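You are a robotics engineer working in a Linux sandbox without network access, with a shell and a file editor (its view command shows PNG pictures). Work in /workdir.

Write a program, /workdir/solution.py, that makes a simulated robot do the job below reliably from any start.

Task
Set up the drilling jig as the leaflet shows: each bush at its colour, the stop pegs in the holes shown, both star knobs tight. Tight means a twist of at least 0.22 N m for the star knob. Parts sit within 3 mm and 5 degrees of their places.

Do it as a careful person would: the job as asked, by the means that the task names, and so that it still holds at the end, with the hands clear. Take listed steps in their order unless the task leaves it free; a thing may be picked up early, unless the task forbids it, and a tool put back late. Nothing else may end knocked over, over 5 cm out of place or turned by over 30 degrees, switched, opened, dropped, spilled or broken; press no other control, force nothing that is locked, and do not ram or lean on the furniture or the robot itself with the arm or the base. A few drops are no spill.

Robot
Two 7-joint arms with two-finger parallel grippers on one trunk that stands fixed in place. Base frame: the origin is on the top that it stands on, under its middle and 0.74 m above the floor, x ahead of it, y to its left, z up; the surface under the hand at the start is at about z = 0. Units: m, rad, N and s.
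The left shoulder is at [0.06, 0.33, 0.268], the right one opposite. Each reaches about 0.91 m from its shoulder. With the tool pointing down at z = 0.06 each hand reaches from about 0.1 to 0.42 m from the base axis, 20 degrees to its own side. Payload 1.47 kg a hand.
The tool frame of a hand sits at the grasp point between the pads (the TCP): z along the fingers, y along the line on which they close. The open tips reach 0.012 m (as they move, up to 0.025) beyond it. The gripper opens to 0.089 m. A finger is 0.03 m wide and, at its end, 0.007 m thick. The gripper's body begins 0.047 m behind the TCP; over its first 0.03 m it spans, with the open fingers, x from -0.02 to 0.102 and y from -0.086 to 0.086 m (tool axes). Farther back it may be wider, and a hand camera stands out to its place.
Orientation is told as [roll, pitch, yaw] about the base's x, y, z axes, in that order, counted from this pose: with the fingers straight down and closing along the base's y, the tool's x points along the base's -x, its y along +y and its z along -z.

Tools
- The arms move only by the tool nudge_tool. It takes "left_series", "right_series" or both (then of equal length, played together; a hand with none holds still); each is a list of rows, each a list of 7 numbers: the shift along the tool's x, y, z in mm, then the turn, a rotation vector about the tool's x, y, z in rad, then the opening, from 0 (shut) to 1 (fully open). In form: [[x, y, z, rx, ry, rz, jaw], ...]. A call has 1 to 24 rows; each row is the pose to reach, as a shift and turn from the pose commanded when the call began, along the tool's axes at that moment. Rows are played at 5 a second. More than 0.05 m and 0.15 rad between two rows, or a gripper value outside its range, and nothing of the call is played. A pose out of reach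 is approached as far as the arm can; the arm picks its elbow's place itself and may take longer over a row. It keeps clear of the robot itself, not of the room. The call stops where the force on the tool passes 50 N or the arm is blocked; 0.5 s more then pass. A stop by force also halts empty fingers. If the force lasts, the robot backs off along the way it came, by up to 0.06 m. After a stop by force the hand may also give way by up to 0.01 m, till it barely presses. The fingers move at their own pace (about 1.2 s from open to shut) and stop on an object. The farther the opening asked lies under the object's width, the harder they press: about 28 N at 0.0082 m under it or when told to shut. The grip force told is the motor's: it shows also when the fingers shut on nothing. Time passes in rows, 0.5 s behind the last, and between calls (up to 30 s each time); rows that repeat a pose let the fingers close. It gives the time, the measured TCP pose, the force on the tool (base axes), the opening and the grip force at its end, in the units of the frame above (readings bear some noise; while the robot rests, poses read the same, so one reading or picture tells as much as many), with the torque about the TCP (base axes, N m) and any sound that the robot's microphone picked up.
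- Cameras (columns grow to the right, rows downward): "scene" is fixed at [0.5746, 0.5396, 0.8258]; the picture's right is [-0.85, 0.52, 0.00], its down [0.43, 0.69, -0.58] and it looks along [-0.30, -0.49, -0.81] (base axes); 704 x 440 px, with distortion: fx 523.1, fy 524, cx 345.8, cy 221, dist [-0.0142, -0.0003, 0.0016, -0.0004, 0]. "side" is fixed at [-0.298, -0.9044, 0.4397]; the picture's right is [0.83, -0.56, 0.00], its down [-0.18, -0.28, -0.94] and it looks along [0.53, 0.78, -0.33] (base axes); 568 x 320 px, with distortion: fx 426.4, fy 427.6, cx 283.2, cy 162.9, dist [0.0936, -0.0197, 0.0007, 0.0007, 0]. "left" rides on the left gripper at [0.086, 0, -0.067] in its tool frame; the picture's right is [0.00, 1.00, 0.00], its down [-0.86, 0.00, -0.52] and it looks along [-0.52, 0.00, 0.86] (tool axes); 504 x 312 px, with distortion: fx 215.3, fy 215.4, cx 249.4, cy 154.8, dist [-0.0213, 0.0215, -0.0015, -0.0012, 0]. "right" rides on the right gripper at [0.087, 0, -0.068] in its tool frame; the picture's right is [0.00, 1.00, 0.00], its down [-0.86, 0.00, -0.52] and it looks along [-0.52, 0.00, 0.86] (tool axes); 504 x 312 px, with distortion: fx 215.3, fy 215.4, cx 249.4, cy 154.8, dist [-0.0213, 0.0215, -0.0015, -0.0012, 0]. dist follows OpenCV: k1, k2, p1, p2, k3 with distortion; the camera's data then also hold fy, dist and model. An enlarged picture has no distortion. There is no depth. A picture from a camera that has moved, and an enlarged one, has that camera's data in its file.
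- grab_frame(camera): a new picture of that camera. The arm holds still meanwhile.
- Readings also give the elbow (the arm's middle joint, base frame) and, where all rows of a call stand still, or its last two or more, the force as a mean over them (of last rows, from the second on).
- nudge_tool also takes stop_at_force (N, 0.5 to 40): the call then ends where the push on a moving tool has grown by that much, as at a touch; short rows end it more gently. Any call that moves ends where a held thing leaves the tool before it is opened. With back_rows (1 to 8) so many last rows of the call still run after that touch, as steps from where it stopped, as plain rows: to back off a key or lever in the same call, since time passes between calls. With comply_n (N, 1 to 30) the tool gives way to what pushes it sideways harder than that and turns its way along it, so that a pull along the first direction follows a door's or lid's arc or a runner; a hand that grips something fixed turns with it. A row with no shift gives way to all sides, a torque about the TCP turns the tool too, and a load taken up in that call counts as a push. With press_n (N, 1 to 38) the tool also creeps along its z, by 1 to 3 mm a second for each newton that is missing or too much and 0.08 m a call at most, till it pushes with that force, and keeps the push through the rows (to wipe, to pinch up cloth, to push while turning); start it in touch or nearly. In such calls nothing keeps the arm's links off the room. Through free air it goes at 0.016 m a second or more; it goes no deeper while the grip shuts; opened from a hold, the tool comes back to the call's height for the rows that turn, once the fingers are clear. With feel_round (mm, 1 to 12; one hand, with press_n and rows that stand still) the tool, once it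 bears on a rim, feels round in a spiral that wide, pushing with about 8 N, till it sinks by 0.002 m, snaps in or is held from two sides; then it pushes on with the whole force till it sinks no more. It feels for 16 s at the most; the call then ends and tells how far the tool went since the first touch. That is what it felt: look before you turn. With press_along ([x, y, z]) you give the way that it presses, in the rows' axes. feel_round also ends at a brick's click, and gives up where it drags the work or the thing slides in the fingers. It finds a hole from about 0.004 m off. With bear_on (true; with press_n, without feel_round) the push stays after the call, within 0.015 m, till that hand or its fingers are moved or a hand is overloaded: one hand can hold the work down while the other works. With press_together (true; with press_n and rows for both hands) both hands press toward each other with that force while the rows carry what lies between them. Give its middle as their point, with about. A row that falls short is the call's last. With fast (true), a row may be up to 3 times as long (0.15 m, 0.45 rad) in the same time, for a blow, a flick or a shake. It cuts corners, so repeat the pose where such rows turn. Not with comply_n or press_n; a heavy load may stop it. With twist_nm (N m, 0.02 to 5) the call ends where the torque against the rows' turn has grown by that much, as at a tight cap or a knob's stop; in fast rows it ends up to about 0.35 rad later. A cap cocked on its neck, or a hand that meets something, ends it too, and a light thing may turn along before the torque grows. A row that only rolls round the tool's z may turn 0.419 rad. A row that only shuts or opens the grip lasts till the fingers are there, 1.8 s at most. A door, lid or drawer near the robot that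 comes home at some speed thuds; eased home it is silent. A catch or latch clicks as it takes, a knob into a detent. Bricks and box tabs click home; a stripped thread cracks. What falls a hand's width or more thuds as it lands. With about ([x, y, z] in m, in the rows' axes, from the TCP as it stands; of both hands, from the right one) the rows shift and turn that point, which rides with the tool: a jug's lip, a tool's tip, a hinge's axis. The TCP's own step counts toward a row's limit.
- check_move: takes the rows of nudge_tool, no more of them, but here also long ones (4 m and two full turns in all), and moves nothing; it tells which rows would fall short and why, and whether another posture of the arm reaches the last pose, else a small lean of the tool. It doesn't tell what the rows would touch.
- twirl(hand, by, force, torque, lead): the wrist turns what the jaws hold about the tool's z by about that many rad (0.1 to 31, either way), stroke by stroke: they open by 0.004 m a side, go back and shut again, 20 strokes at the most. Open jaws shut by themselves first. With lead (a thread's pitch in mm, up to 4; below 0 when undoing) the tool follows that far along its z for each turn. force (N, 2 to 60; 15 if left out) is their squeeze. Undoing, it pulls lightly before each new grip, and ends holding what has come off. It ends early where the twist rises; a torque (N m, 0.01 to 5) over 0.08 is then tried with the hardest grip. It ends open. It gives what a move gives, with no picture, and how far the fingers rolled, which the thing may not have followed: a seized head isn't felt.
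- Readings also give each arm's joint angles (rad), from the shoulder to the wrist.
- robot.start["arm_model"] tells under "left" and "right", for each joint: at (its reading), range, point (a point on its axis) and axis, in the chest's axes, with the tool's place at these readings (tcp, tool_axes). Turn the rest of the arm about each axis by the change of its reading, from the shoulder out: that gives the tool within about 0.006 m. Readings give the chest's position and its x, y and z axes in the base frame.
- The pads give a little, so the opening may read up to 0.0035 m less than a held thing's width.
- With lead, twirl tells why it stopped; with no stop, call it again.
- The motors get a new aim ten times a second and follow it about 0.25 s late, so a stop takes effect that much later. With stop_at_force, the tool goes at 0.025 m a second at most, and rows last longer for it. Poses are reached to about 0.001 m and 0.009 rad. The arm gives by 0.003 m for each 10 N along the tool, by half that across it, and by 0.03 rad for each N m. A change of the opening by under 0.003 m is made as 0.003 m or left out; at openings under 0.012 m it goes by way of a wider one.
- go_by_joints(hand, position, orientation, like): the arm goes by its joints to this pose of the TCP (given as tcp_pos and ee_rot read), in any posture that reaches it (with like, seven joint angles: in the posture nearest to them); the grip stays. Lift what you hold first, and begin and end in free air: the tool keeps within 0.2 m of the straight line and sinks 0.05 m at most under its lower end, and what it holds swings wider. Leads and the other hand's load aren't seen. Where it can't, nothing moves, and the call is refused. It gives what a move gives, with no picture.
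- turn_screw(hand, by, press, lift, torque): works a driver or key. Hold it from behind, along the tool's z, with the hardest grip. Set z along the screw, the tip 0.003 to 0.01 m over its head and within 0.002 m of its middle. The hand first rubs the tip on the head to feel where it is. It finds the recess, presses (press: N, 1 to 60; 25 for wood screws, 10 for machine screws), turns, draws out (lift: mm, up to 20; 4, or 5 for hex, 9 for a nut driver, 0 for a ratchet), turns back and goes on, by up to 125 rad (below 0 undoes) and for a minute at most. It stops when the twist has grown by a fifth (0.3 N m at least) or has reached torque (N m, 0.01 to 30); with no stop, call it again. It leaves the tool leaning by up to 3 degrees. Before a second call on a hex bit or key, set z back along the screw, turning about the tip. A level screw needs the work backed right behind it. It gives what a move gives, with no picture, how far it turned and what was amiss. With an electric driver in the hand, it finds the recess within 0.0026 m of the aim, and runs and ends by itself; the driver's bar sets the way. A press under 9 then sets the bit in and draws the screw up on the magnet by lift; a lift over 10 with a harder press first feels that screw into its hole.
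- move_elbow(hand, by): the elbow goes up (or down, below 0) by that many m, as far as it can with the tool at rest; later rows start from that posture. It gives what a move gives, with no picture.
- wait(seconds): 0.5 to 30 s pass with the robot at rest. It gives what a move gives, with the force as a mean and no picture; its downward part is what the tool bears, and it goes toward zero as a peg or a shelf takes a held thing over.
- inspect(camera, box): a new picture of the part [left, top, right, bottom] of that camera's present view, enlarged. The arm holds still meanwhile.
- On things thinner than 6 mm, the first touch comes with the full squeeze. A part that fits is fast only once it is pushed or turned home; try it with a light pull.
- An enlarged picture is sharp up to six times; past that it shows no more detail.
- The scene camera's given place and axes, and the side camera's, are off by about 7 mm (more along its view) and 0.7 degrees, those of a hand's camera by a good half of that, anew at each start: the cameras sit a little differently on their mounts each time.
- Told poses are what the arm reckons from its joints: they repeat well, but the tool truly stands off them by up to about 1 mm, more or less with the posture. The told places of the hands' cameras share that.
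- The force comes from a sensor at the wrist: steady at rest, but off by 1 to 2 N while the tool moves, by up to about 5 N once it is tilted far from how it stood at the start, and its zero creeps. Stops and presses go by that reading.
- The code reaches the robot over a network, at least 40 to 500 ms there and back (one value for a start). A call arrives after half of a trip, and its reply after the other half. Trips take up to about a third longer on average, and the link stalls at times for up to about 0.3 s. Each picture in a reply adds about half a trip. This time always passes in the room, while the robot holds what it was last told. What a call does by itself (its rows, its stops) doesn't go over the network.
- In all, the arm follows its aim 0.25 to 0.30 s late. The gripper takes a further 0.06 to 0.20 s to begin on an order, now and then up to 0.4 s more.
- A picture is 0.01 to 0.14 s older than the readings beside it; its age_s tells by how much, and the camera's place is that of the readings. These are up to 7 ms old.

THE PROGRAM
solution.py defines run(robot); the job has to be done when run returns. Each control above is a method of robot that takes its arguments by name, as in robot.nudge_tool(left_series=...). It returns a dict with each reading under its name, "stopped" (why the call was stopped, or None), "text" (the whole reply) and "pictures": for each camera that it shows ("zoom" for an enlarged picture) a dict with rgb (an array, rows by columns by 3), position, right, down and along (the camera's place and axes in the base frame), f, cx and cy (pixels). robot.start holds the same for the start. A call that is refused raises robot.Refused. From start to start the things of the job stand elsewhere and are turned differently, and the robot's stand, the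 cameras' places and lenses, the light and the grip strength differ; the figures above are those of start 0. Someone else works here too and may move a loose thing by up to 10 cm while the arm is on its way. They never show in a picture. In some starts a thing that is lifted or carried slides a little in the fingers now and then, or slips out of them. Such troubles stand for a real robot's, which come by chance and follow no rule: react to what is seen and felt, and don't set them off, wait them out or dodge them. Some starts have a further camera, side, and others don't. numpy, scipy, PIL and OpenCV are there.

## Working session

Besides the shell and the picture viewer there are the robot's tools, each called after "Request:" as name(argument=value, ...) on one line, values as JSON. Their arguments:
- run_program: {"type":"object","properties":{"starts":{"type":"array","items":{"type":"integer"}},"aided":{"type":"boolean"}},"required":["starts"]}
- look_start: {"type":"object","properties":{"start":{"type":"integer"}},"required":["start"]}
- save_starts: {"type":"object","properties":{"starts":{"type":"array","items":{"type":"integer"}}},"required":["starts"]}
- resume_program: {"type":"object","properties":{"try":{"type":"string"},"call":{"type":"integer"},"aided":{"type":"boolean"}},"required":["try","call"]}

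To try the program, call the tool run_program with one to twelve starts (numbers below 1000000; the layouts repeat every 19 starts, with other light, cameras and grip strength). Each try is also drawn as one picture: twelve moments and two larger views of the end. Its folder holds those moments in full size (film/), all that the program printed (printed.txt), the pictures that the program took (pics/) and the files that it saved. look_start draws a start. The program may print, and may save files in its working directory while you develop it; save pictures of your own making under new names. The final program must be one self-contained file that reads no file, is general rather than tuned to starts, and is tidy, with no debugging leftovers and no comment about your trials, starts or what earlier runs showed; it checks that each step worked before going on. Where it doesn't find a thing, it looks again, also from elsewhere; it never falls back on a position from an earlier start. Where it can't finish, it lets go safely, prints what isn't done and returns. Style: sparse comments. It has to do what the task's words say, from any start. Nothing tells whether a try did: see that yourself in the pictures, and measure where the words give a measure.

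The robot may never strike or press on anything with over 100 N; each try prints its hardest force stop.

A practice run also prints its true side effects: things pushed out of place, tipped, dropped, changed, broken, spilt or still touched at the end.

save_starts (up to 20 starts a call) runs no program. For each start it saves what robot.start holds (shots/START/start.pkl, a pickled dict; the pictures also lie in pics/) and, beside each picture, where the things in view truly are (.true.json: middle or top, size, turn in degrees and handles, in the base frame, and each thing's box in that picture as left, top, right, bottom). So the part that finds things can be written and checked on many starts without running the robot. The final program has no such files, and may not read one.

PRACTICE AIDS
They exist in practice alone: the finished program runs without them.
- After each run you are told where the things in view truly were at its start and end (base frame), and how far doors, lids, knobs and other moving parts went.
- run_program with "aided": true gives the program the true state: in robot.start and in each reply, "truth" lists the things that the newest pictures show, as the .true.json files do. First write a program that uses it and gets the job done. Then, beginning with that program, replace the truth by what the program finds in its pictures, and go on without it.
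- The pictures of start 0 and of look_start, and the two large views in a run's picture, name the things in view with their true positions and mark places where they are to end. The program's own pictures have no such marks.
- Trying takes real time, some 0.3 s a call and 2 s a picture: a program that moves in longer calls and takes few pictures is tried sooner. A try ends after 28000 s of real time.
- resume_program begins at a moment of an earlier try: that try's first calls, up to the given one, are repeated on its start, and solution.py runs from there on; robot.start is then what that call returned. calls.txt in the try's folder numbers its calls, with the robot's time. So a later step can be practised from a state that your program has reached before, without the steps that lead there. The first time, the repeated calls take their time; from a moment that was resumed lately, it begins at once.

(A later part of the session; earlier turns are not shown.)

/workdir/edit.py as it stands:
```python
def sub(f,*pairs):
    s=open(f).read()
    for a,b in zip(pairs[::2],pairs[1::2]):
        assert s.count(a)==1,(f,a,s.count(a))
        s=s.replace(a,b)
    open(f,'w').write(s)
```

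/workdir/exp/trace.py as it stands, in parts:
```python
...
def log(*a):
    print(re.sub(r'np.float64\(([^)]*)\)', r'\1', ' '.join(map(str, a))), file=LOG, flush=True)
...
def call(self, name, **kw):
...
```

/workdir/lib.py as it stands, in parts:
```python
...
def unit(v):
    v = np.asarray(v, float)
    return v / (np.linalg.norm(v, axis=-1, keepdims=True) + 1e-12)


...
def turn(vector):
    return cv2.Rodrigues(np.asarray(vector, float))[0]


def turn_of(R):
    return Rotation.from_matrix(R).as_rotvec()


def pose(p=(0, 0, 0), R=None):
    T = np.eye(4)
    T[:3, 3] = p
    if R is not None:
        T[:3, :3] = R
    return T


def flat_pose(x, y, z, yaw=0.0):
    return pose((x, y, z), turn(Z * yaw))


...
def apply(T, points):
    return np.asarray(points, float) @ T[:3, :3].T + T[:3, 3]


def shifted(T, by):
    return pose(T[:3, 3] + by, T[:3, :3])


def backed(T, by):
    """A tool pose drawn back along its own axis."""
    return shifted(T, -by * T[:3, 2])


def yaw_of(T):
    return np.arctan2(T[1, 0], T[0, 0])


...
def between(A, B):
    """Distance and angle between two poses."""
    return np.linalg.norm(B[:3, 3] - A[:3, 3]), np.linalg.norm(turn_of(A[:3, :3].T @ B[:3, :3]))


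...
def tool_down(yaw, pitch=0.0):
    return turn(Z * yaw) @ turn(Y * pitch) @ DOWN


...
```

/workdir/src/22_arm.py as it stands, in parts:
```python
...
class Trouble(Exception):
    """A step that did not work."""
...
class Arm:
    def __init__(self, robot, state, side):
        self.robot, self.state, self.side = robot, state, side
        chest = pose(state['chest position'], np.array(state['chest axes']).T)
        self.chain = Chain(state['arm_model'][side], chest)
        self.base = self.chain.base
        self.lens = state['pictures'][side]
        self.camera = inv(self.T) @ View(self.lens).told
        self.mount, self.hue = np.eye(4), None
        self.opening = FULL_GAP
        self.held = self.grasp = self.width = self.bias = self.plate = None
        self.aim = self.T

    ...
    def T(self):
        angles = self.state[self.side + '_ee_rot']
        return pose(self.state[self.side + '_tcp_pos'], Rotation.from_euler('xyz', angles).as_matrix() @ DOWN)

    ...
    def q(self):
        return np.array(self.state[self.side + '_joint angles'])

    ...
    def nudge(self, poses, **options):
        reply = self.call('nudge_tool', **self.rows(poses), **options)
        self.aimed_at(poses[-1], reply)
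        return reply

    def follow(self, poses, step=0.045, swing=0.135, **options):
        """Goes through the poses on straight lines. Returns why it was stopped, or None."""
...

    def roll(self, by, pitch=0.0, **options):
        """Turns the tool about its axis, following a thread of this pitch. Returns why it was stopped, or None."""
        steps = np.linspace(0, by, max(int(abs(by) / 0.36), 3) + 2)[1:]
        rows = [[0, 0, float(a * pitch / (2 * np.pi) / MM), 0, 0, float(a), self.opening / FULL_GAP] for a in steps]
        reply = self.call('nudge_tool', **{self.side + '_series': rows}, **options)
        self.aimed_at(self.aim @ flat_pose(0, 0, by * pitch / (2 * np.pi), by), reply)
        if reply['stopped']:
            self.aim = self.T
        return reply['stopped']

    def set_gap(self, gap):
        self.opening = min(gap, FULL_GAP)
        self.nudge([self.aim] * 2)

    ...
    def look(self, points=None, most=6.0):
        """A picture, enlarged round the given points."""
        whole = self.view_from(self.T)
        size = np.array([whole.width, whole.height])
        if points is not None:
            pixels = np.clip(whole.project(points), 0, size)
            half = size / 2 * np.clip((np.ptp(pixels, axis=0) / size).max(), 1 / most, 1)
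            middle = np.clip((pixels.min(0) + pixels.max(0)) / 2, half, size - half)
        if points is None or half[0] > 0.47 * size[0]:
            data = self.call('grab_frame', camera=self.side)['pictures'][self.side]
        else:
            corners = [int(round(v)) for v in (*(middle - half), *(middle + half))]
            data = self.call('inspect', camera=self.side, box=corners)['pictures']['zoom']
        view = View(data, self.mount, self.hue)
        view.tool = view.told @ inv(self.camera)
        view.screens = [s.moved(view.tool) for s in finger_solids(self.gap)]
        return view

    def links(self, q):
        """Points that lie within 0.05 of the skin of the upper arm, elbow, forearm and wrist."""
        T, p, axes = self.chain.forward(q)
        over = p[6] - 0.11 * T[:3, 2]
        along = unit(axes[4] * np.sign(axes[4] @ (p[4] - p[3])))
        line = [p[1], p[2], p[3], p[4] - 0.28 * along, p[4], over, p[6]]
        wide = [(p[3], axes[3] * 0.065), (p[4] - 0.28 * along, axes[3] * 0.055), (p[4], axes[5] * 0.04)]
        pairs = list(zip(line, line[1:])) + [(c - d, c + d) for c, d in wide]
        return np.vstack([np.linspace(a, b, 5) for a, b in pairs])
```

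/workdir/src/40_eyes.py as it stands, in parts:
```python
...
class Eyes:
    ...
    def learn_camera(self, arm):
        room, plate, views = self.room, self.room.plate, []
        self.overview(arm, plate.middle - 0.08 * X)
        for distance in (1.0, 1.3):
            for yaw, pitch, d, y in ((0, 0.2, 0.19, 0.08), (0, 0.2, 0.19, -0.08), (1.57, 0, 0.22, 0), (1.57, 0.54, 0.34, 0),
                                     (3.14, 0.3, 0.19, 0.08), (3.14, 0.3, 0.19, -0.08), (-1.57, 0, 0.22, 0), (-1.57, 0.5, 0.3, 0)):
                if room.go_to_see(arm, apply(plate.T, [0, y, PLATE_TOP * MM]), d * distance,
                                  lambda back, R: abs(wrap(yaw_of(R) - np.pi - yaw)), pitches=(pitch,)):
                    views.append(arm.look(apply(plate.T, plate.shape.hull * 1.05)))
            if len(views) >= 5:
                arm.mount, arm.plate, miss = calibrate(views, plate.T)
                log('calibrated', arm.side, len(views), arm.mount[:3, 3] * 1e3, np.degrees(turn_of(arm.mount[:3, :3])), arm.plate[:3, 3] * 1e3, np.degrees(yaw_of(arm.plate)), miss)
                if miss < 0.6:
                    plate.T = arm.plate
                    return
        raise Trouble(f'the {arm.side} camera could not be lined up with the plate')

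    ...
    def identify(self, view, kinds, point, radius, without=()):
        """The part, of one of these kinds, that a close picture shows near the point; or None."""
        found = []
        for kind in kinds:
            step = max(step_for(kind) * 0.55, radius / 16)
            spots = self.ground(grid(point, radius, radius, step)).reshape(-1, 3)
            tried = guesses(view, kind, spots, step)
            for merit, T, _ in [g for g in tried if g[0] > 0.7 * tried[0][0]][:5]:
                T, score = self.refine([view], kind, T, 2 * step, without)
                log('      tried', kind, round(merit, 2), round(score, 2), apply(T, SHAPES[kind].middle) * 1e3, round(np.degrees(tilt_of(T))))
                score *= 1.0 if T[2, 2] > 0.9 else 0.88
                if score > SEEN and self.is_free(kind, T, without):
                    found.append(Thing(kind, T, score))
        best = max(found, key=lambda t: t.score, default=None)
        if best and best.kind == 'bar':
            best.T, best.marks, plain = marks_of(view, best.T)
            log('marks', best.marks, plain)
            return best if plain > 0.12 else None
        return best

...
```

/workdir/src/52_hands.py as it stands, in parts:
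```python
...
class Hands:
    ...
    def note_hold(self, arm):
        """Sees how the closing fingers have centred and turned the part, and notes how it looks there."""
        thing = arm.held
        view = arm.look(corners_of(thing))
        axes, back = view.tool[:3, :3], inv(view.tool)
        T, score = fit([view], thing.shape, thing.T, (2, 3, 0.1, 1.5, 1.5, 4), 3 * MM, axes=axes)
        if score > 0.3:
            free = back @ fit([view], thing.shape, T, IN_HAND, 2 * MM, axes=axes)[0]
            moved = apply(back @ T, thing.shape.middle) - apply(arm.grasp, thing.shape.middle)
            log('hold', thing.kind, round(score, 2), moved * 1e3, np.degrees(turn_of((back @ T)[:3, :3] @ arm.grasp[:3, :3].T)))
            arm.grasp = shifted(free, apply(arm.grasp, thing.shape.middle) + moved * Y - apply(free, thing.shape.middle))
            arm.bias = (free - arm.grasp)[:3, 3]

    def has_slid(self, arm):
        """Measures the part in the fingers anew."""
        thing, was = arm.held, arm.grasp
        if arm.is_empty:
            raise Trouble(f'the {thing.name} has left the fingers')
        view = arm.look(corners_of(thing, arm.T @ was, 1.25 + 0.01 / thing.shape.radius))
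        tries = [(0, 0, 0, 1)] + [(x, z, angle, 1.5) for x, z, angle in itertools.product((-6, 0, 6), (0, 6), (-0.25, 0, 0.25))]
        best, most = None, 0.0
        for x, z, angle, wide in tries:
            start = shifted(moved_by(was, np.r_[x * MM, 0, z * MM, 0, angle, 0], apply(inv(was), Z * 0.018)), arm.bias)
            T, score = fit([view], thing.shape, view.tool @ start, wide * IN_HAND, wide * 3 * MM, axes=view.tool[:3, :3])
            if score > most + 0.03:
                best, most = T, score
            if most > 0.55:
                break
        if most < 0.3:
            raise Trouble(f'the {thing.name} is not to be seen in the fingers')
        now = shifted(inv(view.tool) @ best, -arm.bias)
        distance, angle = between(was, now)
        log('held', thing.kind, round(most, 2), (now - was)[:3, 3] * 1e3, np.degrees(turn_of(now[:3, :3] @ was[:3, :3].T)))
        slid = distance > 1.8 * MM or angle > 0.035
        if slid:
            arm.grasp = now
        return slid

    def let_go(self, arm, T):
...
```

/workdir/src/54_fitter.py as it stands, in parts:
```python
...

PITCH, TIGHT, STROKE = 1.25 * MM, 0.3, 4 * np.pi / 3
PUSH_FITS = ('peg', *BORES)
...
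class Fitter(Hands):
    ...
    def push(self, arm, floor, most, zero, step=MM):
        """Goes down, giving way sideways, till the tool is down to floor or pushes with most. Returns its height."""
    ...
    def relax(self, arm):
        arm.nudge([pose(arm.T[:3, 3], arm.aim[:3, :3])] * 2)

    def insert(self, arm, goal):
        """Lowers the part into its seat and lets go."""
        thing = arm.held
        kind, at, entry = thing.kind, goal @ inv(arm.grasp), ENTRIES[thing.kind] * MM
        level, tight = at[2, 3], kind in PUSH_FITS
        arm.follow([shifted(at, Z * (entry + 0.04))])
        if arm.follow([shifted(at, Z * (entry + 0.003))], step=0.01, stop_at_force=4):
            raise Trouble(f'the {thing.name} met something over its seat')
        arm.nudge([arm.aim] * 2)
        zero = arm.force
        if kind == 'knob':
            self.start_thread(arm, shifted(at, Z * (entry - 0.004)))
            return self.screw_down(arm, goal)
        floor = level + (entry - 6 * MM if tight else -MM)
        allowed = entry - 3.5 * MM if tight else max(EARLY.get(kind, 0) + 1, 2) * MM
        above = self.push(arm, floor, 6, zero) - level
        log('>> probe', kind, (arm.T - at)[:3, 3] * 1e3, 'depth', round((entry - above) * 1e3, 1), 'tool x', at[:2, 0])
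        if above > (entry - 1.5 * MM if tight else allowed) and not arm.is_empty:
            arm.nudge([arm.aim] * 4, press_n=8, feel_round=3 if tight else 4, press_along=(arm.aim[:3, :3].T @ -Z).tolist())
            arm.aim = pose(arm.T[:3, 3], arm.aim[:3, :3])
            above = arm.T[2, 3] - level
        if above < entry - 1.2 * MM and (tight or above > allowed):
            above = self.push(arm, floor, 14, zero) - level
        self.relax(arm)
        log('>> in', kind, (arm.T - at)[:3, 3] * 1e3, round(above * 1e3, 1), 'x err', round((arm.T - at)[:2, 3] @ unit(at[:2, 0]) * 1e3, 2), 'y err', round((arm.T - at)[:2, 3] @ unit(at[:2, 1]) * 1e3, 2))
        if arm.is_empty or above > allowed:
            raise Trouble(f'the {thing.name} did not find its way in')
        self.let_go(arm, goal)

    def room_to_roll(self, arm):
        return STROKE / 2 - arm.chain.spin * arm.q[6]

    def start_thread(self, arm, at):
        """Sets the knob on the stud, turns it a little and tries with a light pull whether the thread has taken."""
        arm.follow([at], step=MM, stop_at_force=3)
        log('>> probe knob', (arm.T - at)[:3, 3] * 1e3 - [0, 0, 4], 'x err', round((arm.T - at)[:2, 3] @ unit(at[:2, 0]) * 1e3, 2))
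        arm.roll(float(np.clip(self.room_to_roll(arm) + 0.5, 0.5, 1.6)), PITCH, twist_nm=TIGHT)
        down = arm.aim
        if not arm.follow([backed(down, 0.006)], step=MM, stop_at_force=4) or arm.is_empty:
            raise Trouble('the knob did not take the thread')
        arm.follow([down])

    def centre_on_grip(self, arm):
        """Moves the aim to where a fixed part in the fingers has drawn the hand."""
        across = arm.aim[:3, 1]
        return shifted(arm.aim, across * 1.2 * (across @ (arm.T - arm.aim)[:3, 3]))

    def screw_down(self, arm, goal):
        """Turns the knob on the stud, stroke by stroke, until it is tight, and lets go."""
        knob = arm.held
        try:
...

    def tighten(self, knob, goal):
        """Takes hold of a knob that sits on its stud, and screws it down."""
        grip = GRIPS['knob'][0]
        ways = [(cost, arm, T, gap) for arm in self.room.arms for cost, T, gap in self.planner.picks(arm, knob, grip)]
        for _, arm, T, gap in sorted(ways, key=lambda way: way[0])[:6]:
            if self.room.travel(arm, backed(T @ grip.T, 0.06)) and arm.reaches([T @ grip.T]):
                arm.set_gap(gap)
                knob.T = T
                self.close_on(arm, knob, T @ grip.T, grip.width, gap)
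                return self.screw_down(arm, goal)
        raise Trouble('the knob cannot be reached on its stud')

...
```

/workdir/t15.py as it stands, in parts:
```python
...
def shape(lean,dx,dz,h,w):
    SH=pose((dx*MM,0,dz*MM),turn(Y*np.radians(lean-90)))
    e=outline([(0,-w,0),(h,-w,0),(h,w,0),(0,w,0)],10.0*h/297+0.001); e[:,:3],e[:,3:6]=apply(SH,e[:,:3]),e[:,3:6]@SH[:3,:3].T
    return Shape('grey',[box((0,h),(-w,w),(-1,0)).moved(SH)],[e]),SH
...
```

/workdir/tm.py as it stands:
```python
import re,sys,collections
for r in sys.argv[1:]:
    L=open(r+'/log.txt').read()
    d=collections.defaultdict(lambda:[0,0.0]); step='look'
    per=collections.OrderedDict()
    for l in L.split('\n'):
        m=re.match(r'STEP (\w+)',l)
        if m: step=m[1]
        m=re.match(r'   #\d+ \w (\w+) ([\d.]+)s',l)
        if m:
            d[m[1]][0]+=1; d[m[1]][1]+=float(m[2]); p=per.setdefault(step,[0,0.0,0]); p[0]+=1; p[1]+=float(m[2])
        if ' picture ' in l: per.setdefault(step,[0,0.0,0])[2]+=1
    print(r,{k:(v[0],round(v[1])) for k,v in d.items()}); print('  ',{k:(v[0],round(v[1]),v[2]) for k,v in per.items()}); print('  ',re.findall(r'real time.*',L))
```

```bash
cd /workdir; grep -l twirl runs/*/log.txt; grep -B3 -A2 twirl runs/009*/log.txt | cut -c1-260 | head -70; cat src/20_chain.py
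```

```text
runs/009_start4/log.txt
runs/010_start23/log.txt
runs/010_start42/log.txt
runs/010_start61/log.txt
runs/010_start80/log.txt
runs/019_start99/log.txt
   #245 r nudge_tool 0.9s t=305.2 1  p [364.8 151.2 110.8] F [ 0.3 -0.5 -1.1] gap 34.4 q [ 0.99  0.45  0.02  1.78 -0.02  0.9  -0.02] 
   #246 r nudge_tool 1.6s t=306.7 3 {'stop_at_force': 8} p [365.2 152.  106.4] F [ 0.3 -0.2 -0.4] gap 34.4 q [ 0.98  0.47  0.03  1.78 -0.01  0.9  -0.02] stopped in row 3 (right hand): the force on the tool changed by as much as was asked; the commanded pose no
INSERT knob off 0 left to go [-0.019  0.659  8.308] F [ 0.3 -0.2 -0.4] stopped in row 3 (right hand): the force on the tool changed by as much as was asked; the commanded pose now lies on the row's line, as far along as the tool got
   #247 r twirl 45.5s t=349.2 0 {'by': 12.0, 'force': 15, 'torque': 0.35, 'lead': 1.25} p [364.8 150.2 103.6] F [ 0.2 -0.3 -0.5] gap 51.7 q [ 1.23  0.47 -0.26  1.8   0.16  0.87  2.44] fingers rolled: 12.008 | strokes: 5
ontact_force: [0.2, -0.3, -0.5]
right_mean force: [-0.04, -0.46, -0.58]
--
chest axes: [[1.0, 0.0, 0.0], [0.0, 1.0, 0.0], [0.0, 0.0, 1.0]]
fingers rolled: 12.008
strokes: 5
   #248 r twirl 38.5s t=390.1 0 {'by': 12.0, 'force': 15, 'torque': 0.35, 'lead': 1.25} p [365.  150.4 102.9] F [ 0.2 -0.2 -0.7] gap 51.7 q [ 1.98  1.1  -1.38  1.71  1.11  1.34  3.07] stops so far: 1 | stopped: the arm was blocked (arm near the robot's body); 
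_gap: 0.0517
right_grip_force: 0.2
--
stopped: the arm was blocked (arm near the robot's body); the commanded pose is now the measured one
fingers rolled: 3.875
strokes: 7
   #249 r twirl 47.3s t=441.9 0 {'by': 12.0, 'force': 15, 'torque': 0.35, 'lead': 1.25} p [365.  150.8 100.7] F [ 0.1 -0.4 -0.6] gap 59.6 q [ 1.5   0.54 -0.58  1.78  0.35  0.92  2.91] stops so far: 1 | fingers rolled: 12.008 | strokes: 5
.4, -0.6]
right_mean force: [-0.07, -0.25, -0.88]
--
   #277 r picture 50 run.do zoom 2.9
   #278 r nudge_tool 1.4s t=475.8 3 {'stop_at_force': 8} p [365.1 -49.3 105. ] F [-0.1 -0.7 -0.5] gap 34.4 q [ 0.7   0.02  0.04  2.41 -0.01  0.73 -0.29] stops so far: 1 | stopped in row 3 (right hand): the force on the tool changed by as much as was asked; the
INSERT knob off 0 left to go [-0.054 -0.71   7.653] F [-0.1 -0.7 -0.5] stopped in row 3 (right hand): the force on the tool changed by as much as was asked; the commanded pose now lies on the row's line, as far along as the tool got
   #279 r twirl 43.2s t=520.3 0 {'by': 12.0, 'force': 15, 'torque': 0.35, 'lead': 1.25} p [365.  -49.7 102.8] F [ 0.2 -0.3 -1.1] gap 51.7 q [0.52 0.02 0.22 2.42 0.   0.7  2.26] stops so far: 1 | fingers rolled: 12.008 | strokes: 5
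, -0.3, -1.1]
right_mean force: [0.02, -0.65, -1.27]
--
stops so far: 1
fingers rolled: 12.008
strokes: 5
   #280 r twirl 47.5s t=572.7 0 {'by': 12.0, 'force': 15, 'torque': 0.35, 'lead': 1.25} p [365.1 -49.9 100.1] F [-0.4 -0.4 -1.3] gap 51.7 q [0.43 0.02 0.31 2.43 0.   0.69 1.7 ] stops so far: 1 | fingers rolled: 12.008 | strokes: 5
-0.4, -1.3]
right_mean force: [-0.5, -0.53, -1.35]
--
stops so far: 1
fingers rolled: 12.008
strokes: 5
   #281 r twirl 47.4s t=625.0 0 {'by': 12.0, 'force': 15, 'torque': 0.35, 'lead': 1.25} p [365.2 -50.2  97.9] F [-0.7 -0.6 -1.4] gap 51.7 q [ 0.39  0.02  0.35  2.44 -0.01  0.66  1.15] stops so far: 1 | fingers rolled: 12.008 | strokes: 5
-0.7, -0.6, -1.4]
right_mean force: [-0.6, -0.4, -1.39]
# ---------------------------------------------------------------- kinematics

class Chain:
    """One arm's joints, from the robot's own description."""

    def __init__(self, model, chest):
        self.at, self.limits = np.array(model['at']), np.array(model['range'])
        self.points, self.axes = apply(chest, model['point']), unit(model['axis']) @ chest[:3, :3].T
        u, _, vt = np.linalg.svd(np.array(model['tool_axes']).T)
        self.tool = chest @ pose(model['tcp'], u @ vt)
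        self.base = self.points[0] * [1, 1, 0]
        self.spin = np.sign(self.axes[6] @ self.tool[:3, 2])

    def forward(self, q):
        R, t = np.eye(3), np.zeros(3)
        points, axes = np.empty((7, 3)), np.empty((7, 3))
        for i in range(7):
            points[i], axes[i] = R @ self.points[i] + t, R @ self.axes[i]
            R = R @ turn(self.axes[i] * (q[i] - self.at[i]))
            t = points[i] - R @ self.points[i]
        return pose(t, R) @ self.tool, points, axes

    def solve(self, T, q, wish=None, steps=40):
        """Joint angles for a pose, reached from q, or None. wish: a joint and the angle that it should have."""
        q = np.array(q, float)
        for i in range(steps):
            now, points, axes = self.forward(q)
            miss = np.r_[T[:3, 3] - now[:3, 3], 0.25 * cv2.Rodrigues(T[:3, :3] @ now[:3, :3].T)[0].ravel()]
            J = np.vstack([np.cross(axes, now[:3, 3] - points).T, 0.25 * axes.T])
            back = J.T @ np.linalg.inv(J @ J.T + 2e-5 * np.eye(6))
            step = back @ miss
            if wish is not None and i < steps - 8:
                j, angle = wish
                free = (np.eye(7) - back @ J)[j]
                step += free * (angle - q[j] - step[j]) / (free[j] + 0.02)
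            if np.linalg.norm(miss) < 3e-4 and np.abs(step).max() < 0.01:
                return q
            q += step * min(1, 0.4 / np.abs(step).max())
        return None

    def margin(self, q):
        return np.minimum(q - self.limits[:, 0], self.limits[:, 1] - q)

    def posture(self, T):
        """An elbow-up posture for a pose, or None."""
        wrist = T[:3, 3] - 0.247 * T[:3, 2] - self.base
        heading = np.arctan2(wrist[1], wrist[0]) * self.axes[0, 2]
        far = np.clip(np.hypot(*wrist[:2]) / 0.7, 0, 1)
        q = np.array([heading, 1.8 * far - 0.7, 0, 3.3 - 2.3 * far, 0, 0.6, 0])
        q[6] = self.spin * np.arctan2(*(self.forward(q)[0][:3, :3].T @ T[:3, 0])[1::-1])
        q = self.solve(T, q, (2, 0.0))
        if q is None:
            return None
        q[[0, 2, 4, 6]] = wrap(q[[0, 2, 4, 6]])
        return q if self.margin(q).min() > 0.0 else None
```

```bash
cd /workdir && cat > ed.py <<'E'
from edit import sub
sub('src/22_arm.py',
"""        self.mount, self.hue = np.eye(4), None
""","""        self.mount, self.offset, self.hue = np.eye(4), np.zeros(3), None
""",
"""        view.tool = view.told @ inv(self.camera)
""","""        view.told = shifted(view.told, -self.offset)
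        view.tool, view.reading = view.told @ inv(self.camera), self.T[:3, 3]
""",
"""    def links(self, q):""","""    def align(self, views):
        \"\"\"Takes out the fixed step between the told places of camera and tool, found from views at several headings.\"\"\"
        A = np.vstack([np.hstack([np.eye(3), view.tool[:3, :3]]) for view in views] + [0.1 * np.eye(6)])
        steps = np.concatenate([view.tool[:3, 3] - view.reading for view in views] + [np.zeros(6)])
        fixed, riding = np.linalg.lstsq(A, steps, rcond=None)[0].reshape(2, 3)
        self.offset, self.camera = self.offset + fixed, shifted(self.camera, riding)
        log('aligned', self.side, fixed * 1e3, riding * 1e3)
        for view in views:
            view.told = shifted(view.told, -fixed)
            view.tool = view.told @ inv(self.camera)

    def links(self, q):""")
s=open('src/22_arm.py').read()
a=s.index('    def roll('); b=s.index('    def set_gap(')
open('src/22_arm.py','w').write(s[:a]+s[b:])
sub('src/40_eyes.py',
"""                arm.mount, arm.plate, miss =""","""                arm.align(views)
                arm.mount, arm.plate, miss =""",
"0.7 * tried[0][0]][:5]","0.7 * tried[0][0]][:6]")
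sub('src/52_hands.py',
"""            moved = apply(back @ T, thing.shape.middle) - apply(arm.grasp, thing.shape.middle)
            log('hold', thing.kind, round(score, 2), moved * 1e3, np.degrees(turn_of((back @ T)[:3, :3] @ arm.grasp[:3, :3].T)))
            arm.grasp = shifted(free, apply(arm.grasp, thing.shape.middle) + moved * Y - apply(free, thing.shape.middle))
""","""            was, now = (apply(back @ at, thing.shape.middle) for at in (thing.T, T))
            log('hold', thing.kind, round(score, 2), (now - was) * 1e3, np.degrees(turn_of((back @ T)[:3, :3] @ arm.grasp[:3, :3].T)))
            doubt = np.array([0.5, 0, 9]) * MM
            arm.grasp = shifted(free, now - np.clip(now - was, -doubt, doubt) - apply(free, thing.shape.middle))
""",
"""        distance, angle = between(was, now)
        log('held', thing.kind, round(most, 2), (now - was)[:3, 3] * 1e3, np.degrees(turn_of(now[:3, :3] @ was[:3, :3].T)))
        slid = distance > 1.8 * MM or angle > 0.035
""","""        middle = apply(was, thing.shape.middle)
        moved, ray = apply(now, thing.shape.middle) - middle, unit(middle - arm.camera[:3, 3])
        log('held', thing.kind, round(most, 2), moved * 1e3, np.degrees(turn_of(now[:3, :3] @ was[:3, :3].T)), 'across', round(np.linalg.norm(np.cross(moved, ray)) * 1e3, 2), 'along', round(moved @ ray * 1e3, 2))
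        slid = np.linalg.norm(np.cross(moved, ray)) > 0.7 * MM or abs(moved @ ray) > 3 * MM or between(was, now)[1] > 0.043
""")
s=open('src/54_fitter.py').read()
a=s.index("        if kind == 'knob':\n            self.start_thread"); b=s.index('    def tighten(')
s=s[:a]+'''        if kind == 'knob':
            self.start_thread(arm, shifted(at, Z * entry), zero)
            return self.screw_down(arm, goal)
        floor = level + (entry - 6 * MM if tight else -MM)
        allowed = entry - 3.5 * MM if tight else max(EARLY.get(kind, 0) + 1, 2) * MM
        above = self.push(arm, floor, 6, zero) - level
        log('>> probe', kind, (arm.T - at)[:3, 3] * 1e3, 'depth', round((entry - above) * 1e3, 1), 'tool x', at[:2, 0])
        for on_rim in (above > (entry - 1.5 * MM if tight else allowed), True):
            if on_rim and not arm.is_empty:
                arm.nudge([arm.aim] * 4, press_n=8, feel_round=3 if tight else 4, press_along=(arm.aim[:3, :3].T @ -Z).tolist())
                arm.aim = pose(arm.T[:3, 3], arm.aim[:3, :3])
                above = arm.T[2, 3] - level
            if above < entry - 1.2 * MM and (tight or above > allowed):
                above = self.push(arm, floor, 14, zero) - level
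            self.relax(arm)
            log('>> in', kind, (arm.T - at)[:3, 3] * 1e3, round(above * 1e3, 1), 'x err', round((arm.T - at)[:2, 3] @ unit(at[:2, 0]) * 1e3, 2), 'y err', round((arm.T - at)[:2, 3] @ unit(at[:2, 1]) * 1e3, 2))
            if above <= allowed and not arm.is_empty:
                return self.let_go(arm, goal)
        raise Trouble(f'the {thing.name} did not find its way in')

    def start_thread(self, arm, at, zero):
        """Sets the knob on the stud's end, turns it a little and tries with a light pull whether the thread has taken."""
        for x, y in ((0, 0), (1.3, 0), (-1.3, 0), (0, 1.3), (0, -1.3)):
            if arm.follow([at @ pose(np.array([x, y, -3]) * MM)], stop_at_force=6) or arm.is_empty:
                break
            self.push(arm, at[2, 3] - 3 * MM, 4, zero)
            log('>> probe knob', (arm.T - at)[:3, 3] * 1e3, 'x err', round((arm.T - at)[:2, 3] @ unit(at[:2, 0]) * 1e3, 2), 'y err', round((arm.T - at)[:2, 3] @ unit(at[:2, 1]) * 1e3, 2))
            arm.follow([arm.aim @ arm.grasp @ flat_pose(0, 0, 0, -a) @ inv(arm.grasp) for a in np.linspace(0.1, 0.8, 8)],
                       twist_nm=TIGHT)
            self.relax(arm)
            if arm.follow([backed(arm.aim, 0.006)], step=MM, stop_at_force=4) and not arm.is_empty:
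                return self.relax(arm)
        raise Trouble('the knob did not take the thread')

    def screw_down(self, arm, goal):
        """Turns the knob down its stud until two tries in a row meet the full twist, and lets go."""
        knob, stops = arm.held, 0
        try:
            for _ in range(8):
                arm.set_gap(0.05)
                back = np.clip(arm.chain.spin * arm.q[6] + STROKE / 2, -3, 3)
                arm.follow([pose([*goal[:2, 3], arm.aim[2, 3]], tool_down(yaw_of(arm.aim) + np.pi + back))])
                reply = arm.call('twirl', hand=arm.side, by=5 * STROKE, force=20, torque=TIGHT, lead=PITCH)
                arm.aim = arm.T
                log('>> twirl', reply['stopped'], reply.get('fingers rolled'), (arm.T @ arm.grasp - goal)[:3, 3] * 1e3)
                stops = (stops if reply['fingers rolled'] < 0.5 else 0) + 1 if 'torque asked' in reply['text'] else 0
                if stops == 2:
                    knob.tight = True
                    return
                if (arm.T @ arm.grasp)[2, 3] < goal[2, 3] - 4 * MM:
                    break
            raise Trouble('the knob did not become tight')
        finally:
            arm.width = 0.04
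            self.let_go(arm, pose(goal[:3, 3], turn(Z * yaw_of(arm.T @ arm.grasp))))

'''+s[b:]
s=s.replace("PITCH, TIGHT, STROKE = 1.25 * MM, 0.3, 4 * np.pi / 3","PITCH, TIGHT, STROKE = 1.25, 0.4, 2.4")
open('src/54_fitter.py','w').write(s)
E
python3 ed.py && ./mk exp/trace.py && grep -n "roll(" src/*.py
```

```text
2090 solution.py
src/12_solids.py:73:    for a, b in zip(c, np.roll(c, -1, 0) if closed else c[1:]):
```

Request:
run_program(starts=[115,119,123,132], aided=true)

```text
start 115: the program ran to its end; ended at 1541 s after 817 calls; force stops 0; side effects: none; picture: runs/020_start115/film.png
truly, at the start (base frame, m): pinned fence middle [0.361, -0.116, 0.009], turned 104.0 degrees; red drill bush middle [0.216, -0.32, 0.013], turned -106.0 degrees; yellow drill bush middle [0.209, -0.175, 0.013], turned 61.0 degrees; green drill bush middle [0.393, -0.382, 0.01], turned 76.0 degrees; blue drill bush middle [0.24, -0.226, 0.013], turned -179.0 degrees; guide bar middle [0.298, 0.298, 0.027], turned -91.0 degrees; riser block middle [0.16, 0.258, 0.015], turned 119.0 degrees; wide washer middle [0.215, 0.392, 0.023], turned -84.0 degrees; brass stop peg middle [0.2, -0.492, 0.016], turned -174.0 degrees; riser block middle [0.112, 0.012, 0.015], turned 78.0 degrees; wide washer middle [0.22, 0.344, 0.023], turned -84.0 degrees; brass stop peg middle [0.227, -0.448, 0.016], turned -68.0 degrees; star knob middle [0.104, -0.116, 0.013], turned 169.0 degrees; star knob middle [0.117, -0.404, 0.013], turned 89.0 degrees; leaflet middle [0.519, -0.024, 0.133], turned -88.0 degrees; bush holder middle [0.322, -0.305, 0.011], turned -90.0 degrees
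truly, at the end (base frame, m): pinned fence middle [0.287, 0.0, 0.024], turned -90.0 degrees; red drill bush middle [0.265, 0.054, 0.062], turned -166.0 degrees; yellow drill bush middle [0.265, 0.018, 0.062], turned 61.0 degrees; green drill bush middle [0.265, -0.018, 0.062], turned 75.0 degrees; blue drill bush middle [0.265, -0.054, 0.062], turned -89.0 degrees; guide bar middle [0.264, 0.0, 0.055], turned -90.0 degrees; riser block middle [0.265, -0.101, 0.033], turned 90.0 degrees; wide washer middle [0.265, -0.1, 0.063], turned 98.0 degrees; brass stop peg middle [0.213, -0.04, 0.02], turned -46.0 degrees; riser block middle [0.265, 0.1, 0.033], turned 0.0 degrees; wide washer middle [0.265, 0.1, 0.063], turned 21.0 degrees; brass stop peg middle [0.213, 0.08, 0.02], turned 124.0 degrees; star knob middle [0.265, 0.1, 0.077], turned 175.0 degrees; star knob middle [0.265, -0.1, 0.077], turned 173.0 degrees
The jig is set up.

start 119: the program ran to its end; ended at 1406 s after 803 calls; force stops 0; side effects: none; picture: runs/020_start119/film.png
truly, at the start (base frame, m): pinned fence middle [0.531, -0.34, 0.023], turned 138.0 degrees; red drill bush middle [0.418, -0.341, 0.022], turned -93.0 degrees; yellow drill bush middle [0.471, -0.116, 0.013], turned -155.0 degrees; green drill bush middle [0.271, -0.306, 0.013], turned 146.0 degrees; blue drill bush middle [0.421, -0.301, 0.022], turned -93.0 degrees; guide bar middle [0.423, 0.217, 0.027], turned -117.0 degrees; riser block middle [0.227, -0.233, 0.015], turned -157.0 degrees; wide washer middle [0.293, 0.227, 0.023], turned -96.0 degrees; brass stop peg middle [0.309, -0.375, 0.016], turned 15.0 degrees; riser block middle [0.15, 0.147, 0.015], turned 117.0 degrees; wide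 washer middle [0.288, 0.179, 0.023], turned -96.0 degrees; brass stop peg middle [0.4, -0.566, 0.016], turned 14.0 degrees; star knob middle [0.169, -0.108, 0.013], turned -50.0 degrees; star knob middle [0.273, -0.437, 0.013], turned 53.0 degrees; leaflet middle [0.629, -0.045, 0.133], turned -90.0 degrees; bush holder middle [0.441, -0.363, 0.011], turned -93.0 degrees
truly, at the end (base frame, m): pinned fence middle [0.387, -0.05, 0.024], turned -90.0 degrees; red drill bush middle [0.365, 0.004, 0.062], turned -63.0 degrees; yellow drill bush middle [0.365, -0.032, 0.062], turned -110.0 degrees; green drill bush middle [0.365, -0.068, 0.062], turned -138.0 degrees; blue drill bush middle [0.365, -0.104, 0.062], turned -18.0 degrees; guide bar middle [0.365, -0.05, 0.055], turned -90.0 degrees; riser block middle [0.365, -0.15, 0.033], turned -90.0 degrees; wide washer middle [0.365, -0.149, 0.063], turned -127.0 degrees; brass stop peg middle [0.313, 0.03, 0.02], turned 45.0 degrees; riser block middle [0.365, 0.051, 0.033], turned -180.0 degrees; wide washer middle [0.365, 0.05, 0.063], turned -107.0 degrees; brass stop peg middle [0.313, -0.09, 0.02], turned 31.0 degrees; star knob middle [0.365, 0.05, 0.077], turned -59.0 degrees; star knob middle [0.365, -0.15, 0.077], turned 86.0 degrees
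The jig is set up.

start 123: the program ran to its end; ended at 420 s after 282 calls; force stops 0; side effects: jig washer is still touched; picture: runs/020_start123/film.png
truly, at the start (base frame, m): pinned fence middle [0.35, -0.205, 0.028], turned -90.0 degrees; red drill bush middle [0.298, -0.185, 0.022], turned -90.0 degrees; yellow drill bush middle [0.35, -0.011, 0.013], turned 166.0 degrees; green drill bush middle [0.493, -0.222, 0.013], turned -99.0 degrees; blue drill bush middle [0.476, -0.15, 0.013], turned -48.0 degrees; guide bar middle [0.29, 0.363, 0.027], turned -80.0 degrees; riser block middle [0.109, 0.074, 0.015], turned 4.0 degrees; wide washer middle [0.155, 0.368, 0.023], turned -73.0 degrees; brass stop peg middle [0.159, -0.29, 0.016], turned -94.0 degrees; riser block middle [0.135, 0.247, 0.015], turned -36.0 degrees; wide washer middle [0.169, 0.322, 0.023], turned -73.0 degrees; brass stop peg middle [0.24, -0.198, 0.016], turned 117.0 degrees; star knob middle [0.219, -0.121, 0.013], turned 94.0 degrees; star knob middle [0.158, -0.244, 0.013], turned 180.0 degrees; leaflet middle [0.486, 0.13, 0.133], turned -89.0 degrees; bush holder middle [0.322, -0.205, 0.011], turned -90.0 degrees
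truly, at the end (base frame, m): pinned fence middle [0.287, 0.1, 0.024], turned -90.0 degrees; red drill bush middle [0.298, -0.185, 0.022], turned -90.0 degrees; yellow drill bush middle [0.35, -0.011, 0.013], turned 166.0 degrees; green drill bush middle [0.493, -0.222, 0.013], turned -99.0 degrees; blue drill bush middle [0.476, -0.15, 0.013], turned -48.0 degrees; guide bar middle [0.265, 0.1, 0.055], turned -90.0 degrees; riser block middle [0.265, -0.001, 0.033], turned 90.0 degrees; wide washer middle [0.155, 0.368, 0.023], turned -73.0 degrees; brass stop peg middle [0.159, -0.29, 0.016], turned -94.0 degrees; riser block middle [0.265, 0.199, 0.033], turned -90.0 degrees; wide washer middle [0.185, 0.322, 0.156], turned -71.0 degrees; brass stop peg middle [0.24, -0.198, 0.016], turned 117.0 degrees; star knob middle [0.219, -0.121, 0.013], turned 94.0 degrees; star knob middle [0.158, -0.244, 0.013], turned 180.0 degrees; washer holder middle [0.162, 0.345, 0.013], turned -73.0 degrees; bar rest middle [0.29, 0.363, 0.01], turned -80.0 degrees
Trying again: there is no place to set the washer down.
Trying again: there is no place to set the washer down.
Trying again: there is no place to set the washer down.
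Trying again: there is no place to set the washer down.
Trying again: there is no place to set the washer down.
Trying again: there is no place to set the washer down.
Trying again: there is no place to set the washer down.
Trying again: there is no place to set the washer down.
Trying again: there is no place to set the washer down.
Trying again: there is no place to set the washer down.
Trying again: there is no place to set the washer down.
Trying again: there is no place to set the washer down.
Trying again: there is no place to set the washer down.
Trying again: there is no place to set the washer down.
Stopped: the washer could not be put in its place.
Stopped: there is no place to set the washer down.
Not done: washer, washer, star knob, star knob, red bush, yellow bush, green bush, blue bush, stop peg, stop peg

start 132: the program ran to its end; ended at 1640 s after 868 calls; force stops 0; side effects: none; picture: runs/020_start132/film.png
truly, at the start (base frame, m): pinned fence middle [0.526, -0.328, 0.019], turned 133.0 degrees; red drill bush middle [0.325, -0.287, 0.022], turned -95.0 degrees; yellow drill bush middle [0.416, -0.125, 0.013], turned 169.0 degrees; green drill bush middle [0.322, -0.327, 0.022], turned -95.0 degrees; blue drill bush middle [0.454, -0.21, 0.013], turned -24.0 degrees; guide bar middle [0.389, 0.299, 0.027], turned -97.0 degrees; riser block middle [0.074, 0.206, 0.015], turned -10.0 degrees; wide washer middle [0.288, 0.263, 0.023], turned -100.0 degrees; brass stop peg middle [0.319, -0.367, 0.024], turned -95.0 degrees; riser block middle [0.152, 0.025, 0.015], turned -58.0 degrees; wide washer middle [0.28, 0.216, 0.023], turned -100.0 degrees; brass stop peg middle [0.315, -0.407, 0.024], turned -95.0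 degrees; star knob middle [0.153, -0.062, 0.013], turned 149.0 degrees; star knob middle [0.193, -0.235, 0.013], turned -63.0 degrees; leaflet middle [0.569, 0.0, 0.133], turned -90.0 degrees; bush holder middle [0.348, -0.309, 0.011], turned -95.0 degrees
truly, at the end (base frame, m): pinned fence middle [0.337, 0.0, 0.024], turned -90.0 degrees; red drill bush middle [0.315, 0.055, 0.062], turned -64.0 degrees; yellow drill bush middle [0.315, 0.019, 0.062], turned -159.0 degrees; green drill bush middle [0.315, -0.017, 0.062], turned -64.0 degrees; blue drill bush middle [0.315, -0.054, 0.062], turned -121.0 degrees; guide bar middle [0.315, 0.0, 0.055], turned -90.0 degrees; riser block middle [0.315, -0.101, 0.033], turned 0.0 degrees; wide washer middle [0.315, -0.1, 0.063], turned -142.0 degrees; brass stop peg middle [0.263, 0.08, 0.02], turned -7.0 degrees; wide washer middle [0.315, 0.1, 0.063], turned -113.0 degrees; brass stop peg middle [0.263, -0.04, 0.02], turned -89.0 degrees; star knob middle [0.315, 0.1, 0.077], turned -179.0 degrees; star knob middle [0.315, -0.1, 0.077], turned 174.0 degrees
Trying again: the fingers missed the riser block.
Trying again: the yellow bush could not be lifted.
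Trying again: the blue bush could not be lifted.
The jig is set up.
```

```bash
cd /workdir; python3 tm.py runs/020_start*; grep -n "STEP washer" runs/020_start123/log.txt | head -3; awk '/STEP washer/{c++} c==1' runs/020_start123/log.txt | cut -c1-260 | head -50
```

```text
runs/020_start115 {'nudge_tool': (513, 995), 'go_by_joints': (95, 198), 'twirl': (10, 301)}
   {'look': (57, 105, 45), 'fence': (34, 49, 9), 'riser': (48, 57, 10), 'bar': (23, 37, 5), 'washer': (55, 212, 10), 'knob': (96, 412, 13), 'red': (54, 129, 6), 'yellow': (51, 129, 6), 'green': (72, 151, 9), 'blue': (47, 118, 6), 'peg': (81, 95, 12)}
   ['real time 1705.8188540935516 cpu 92.136913342']
runs/020_start119 {'nudge_tool': (490, 887), 'go_by_joints': (107, 179), 'twirl': (10, 279)}
   {'look': (81, 128, 58), 'fence': (28, 25, 6), 'riser': (50, 52, 10), 'bar': (26, 35, 5), 'washer': (44, 180, 10), 'knob': (83, 370, 10), 'red': (52, 122, 6), 'yellow': (53, 121, 6), 'green': (51, 109, 6), 'blue': (53, 120, 6), 'peg': (86, 82, 12)}
   ['real time 1548.0921669006348 cpu 92.050205908']
runs/020_start123 {'nudge_tool': (99, 98), 'go_by_joints': (66, 113), 'wait': (28, 43)}
   {'look': (65, 106, 47), 'fence': (25, 26, 5), 'riser': (45, 45, 10), 'bar': (21, 21, 5), 'washer': (37, 55, 2)}
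   ['real time 383.84055399894714 cpu 64.820125319']
runs/020_start132 {'nudge_tool': (532, 1117), 'go_by_joints': (103, 193), 'wait': (6, 4), 'twirl': (10, 286)}
   {'look': (67, 117, 51), 'fence': (31, 59, 5), 'riser': (59, 69, 13), 'bar': (21, 38, 5), 'washer': (46, 220, 10), 'knob': (98, 399, 13), 'red': (53, 140, 6), 'yellow': (63, 131, 10), 'green': (54, 140, 6), 'blue': (76, 181, 14), 'peg': (83, 105, 12)}
   ['real time 1818.5321443080902 cpu 95.501008362']
432:STEP washer (10, 100, 62.0) 0
450:STEP washer (10, 100, 62.0) 1
454:STEP washer (10, 100, 62.0) 2
STEP washer (10, 100, 62.0) 0
plans washer 18 2.22 l g1.53 lean0.45 gap38 r0.112 tw0.1 | 2.22 l g1.53 lean0.45 gap38 r0.112 tw-0.2 | 2.48 l g1.13 lean0.45 gap38 r0.111 tw0.1
   #243 l go_by_joints 1.6s t=362.9 0  p [202.4 322.6 112.2] F [-0.7 -0.4  0.2] gap 68.5 q [ 0.03 -0.61 -0.    2.91  0.01  1.29  0.02] 
   #245 l nudge_tool 0.5s t=364.4 2  p [202.4 322.5 112. ] F [-0.8 -0.7  0.2] gap 58.3 
   #246 l picture 67 pick.look_again zoom 4.3
again washer 0.86 [ 0.248 -0.213  0.   ] 0.0
   #247 l nudge_tool 1.3s t=368.1 7 {'stop_at_force': 5} p [172.  322.3  49. ] F [-0.6  0.   0.1] gap 37.5 
   #248 l nudge_tool 0.8s t=370.3 8 {'stop_at_force': 2} p [171.9 322.2  45.5] F [-0.5 -0.3  0. ] gap 37.5 
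   #249 l nudge_tool 1.1s t=371.9 2  p [172.3 322.2  45. ] F [-0.5  0.  -0.3] gap 22.9 
   #250 l picture 68 pick.note_hold zoom 6.0
hold washer 0.82 [-0.719  0.047 -0.008] [ 0.04  -0.313  0.032]
   #251 l nudge_tool 1.5s t=373.6 3 {'stop_at_force': 35} p [172.  322.4  66.9] F [-0.5 -0.3 -0.2] gap 22.9 
   #252 l nudge_tool 1.1s t=374.7 2  p [189.9 321.8 103.2] F [-0.6 -0.2 -0.3] gap 22.9 
TROUBLE there is no place to set the washer down
   #253 l wait 1.4s t=376.3 0 {'seconds': 0.7} p [189.7 321.8 102.8] F [-0.5 -0.1 -0.5] gap 22.9 
   #254 l nudge_tool 0.9s t=377.3 2  p [189.7 321.8 102.8] F [-0.4 -0.2 -0.3] gap 22.9 
   #255 l nudge_tool 3.7s t=380.8 8 {'stop_at_force': 25} p [188.9 321.7 177.6] F [-0.5 -0.4  0.3] gap 22.9 
   #256 r wait 1.4s t=382.1 0 {'seconds': 0.7} p [ 200.1 -330.1  559.9] F [-0.1  0.4  0.5] gap 48.0 
```

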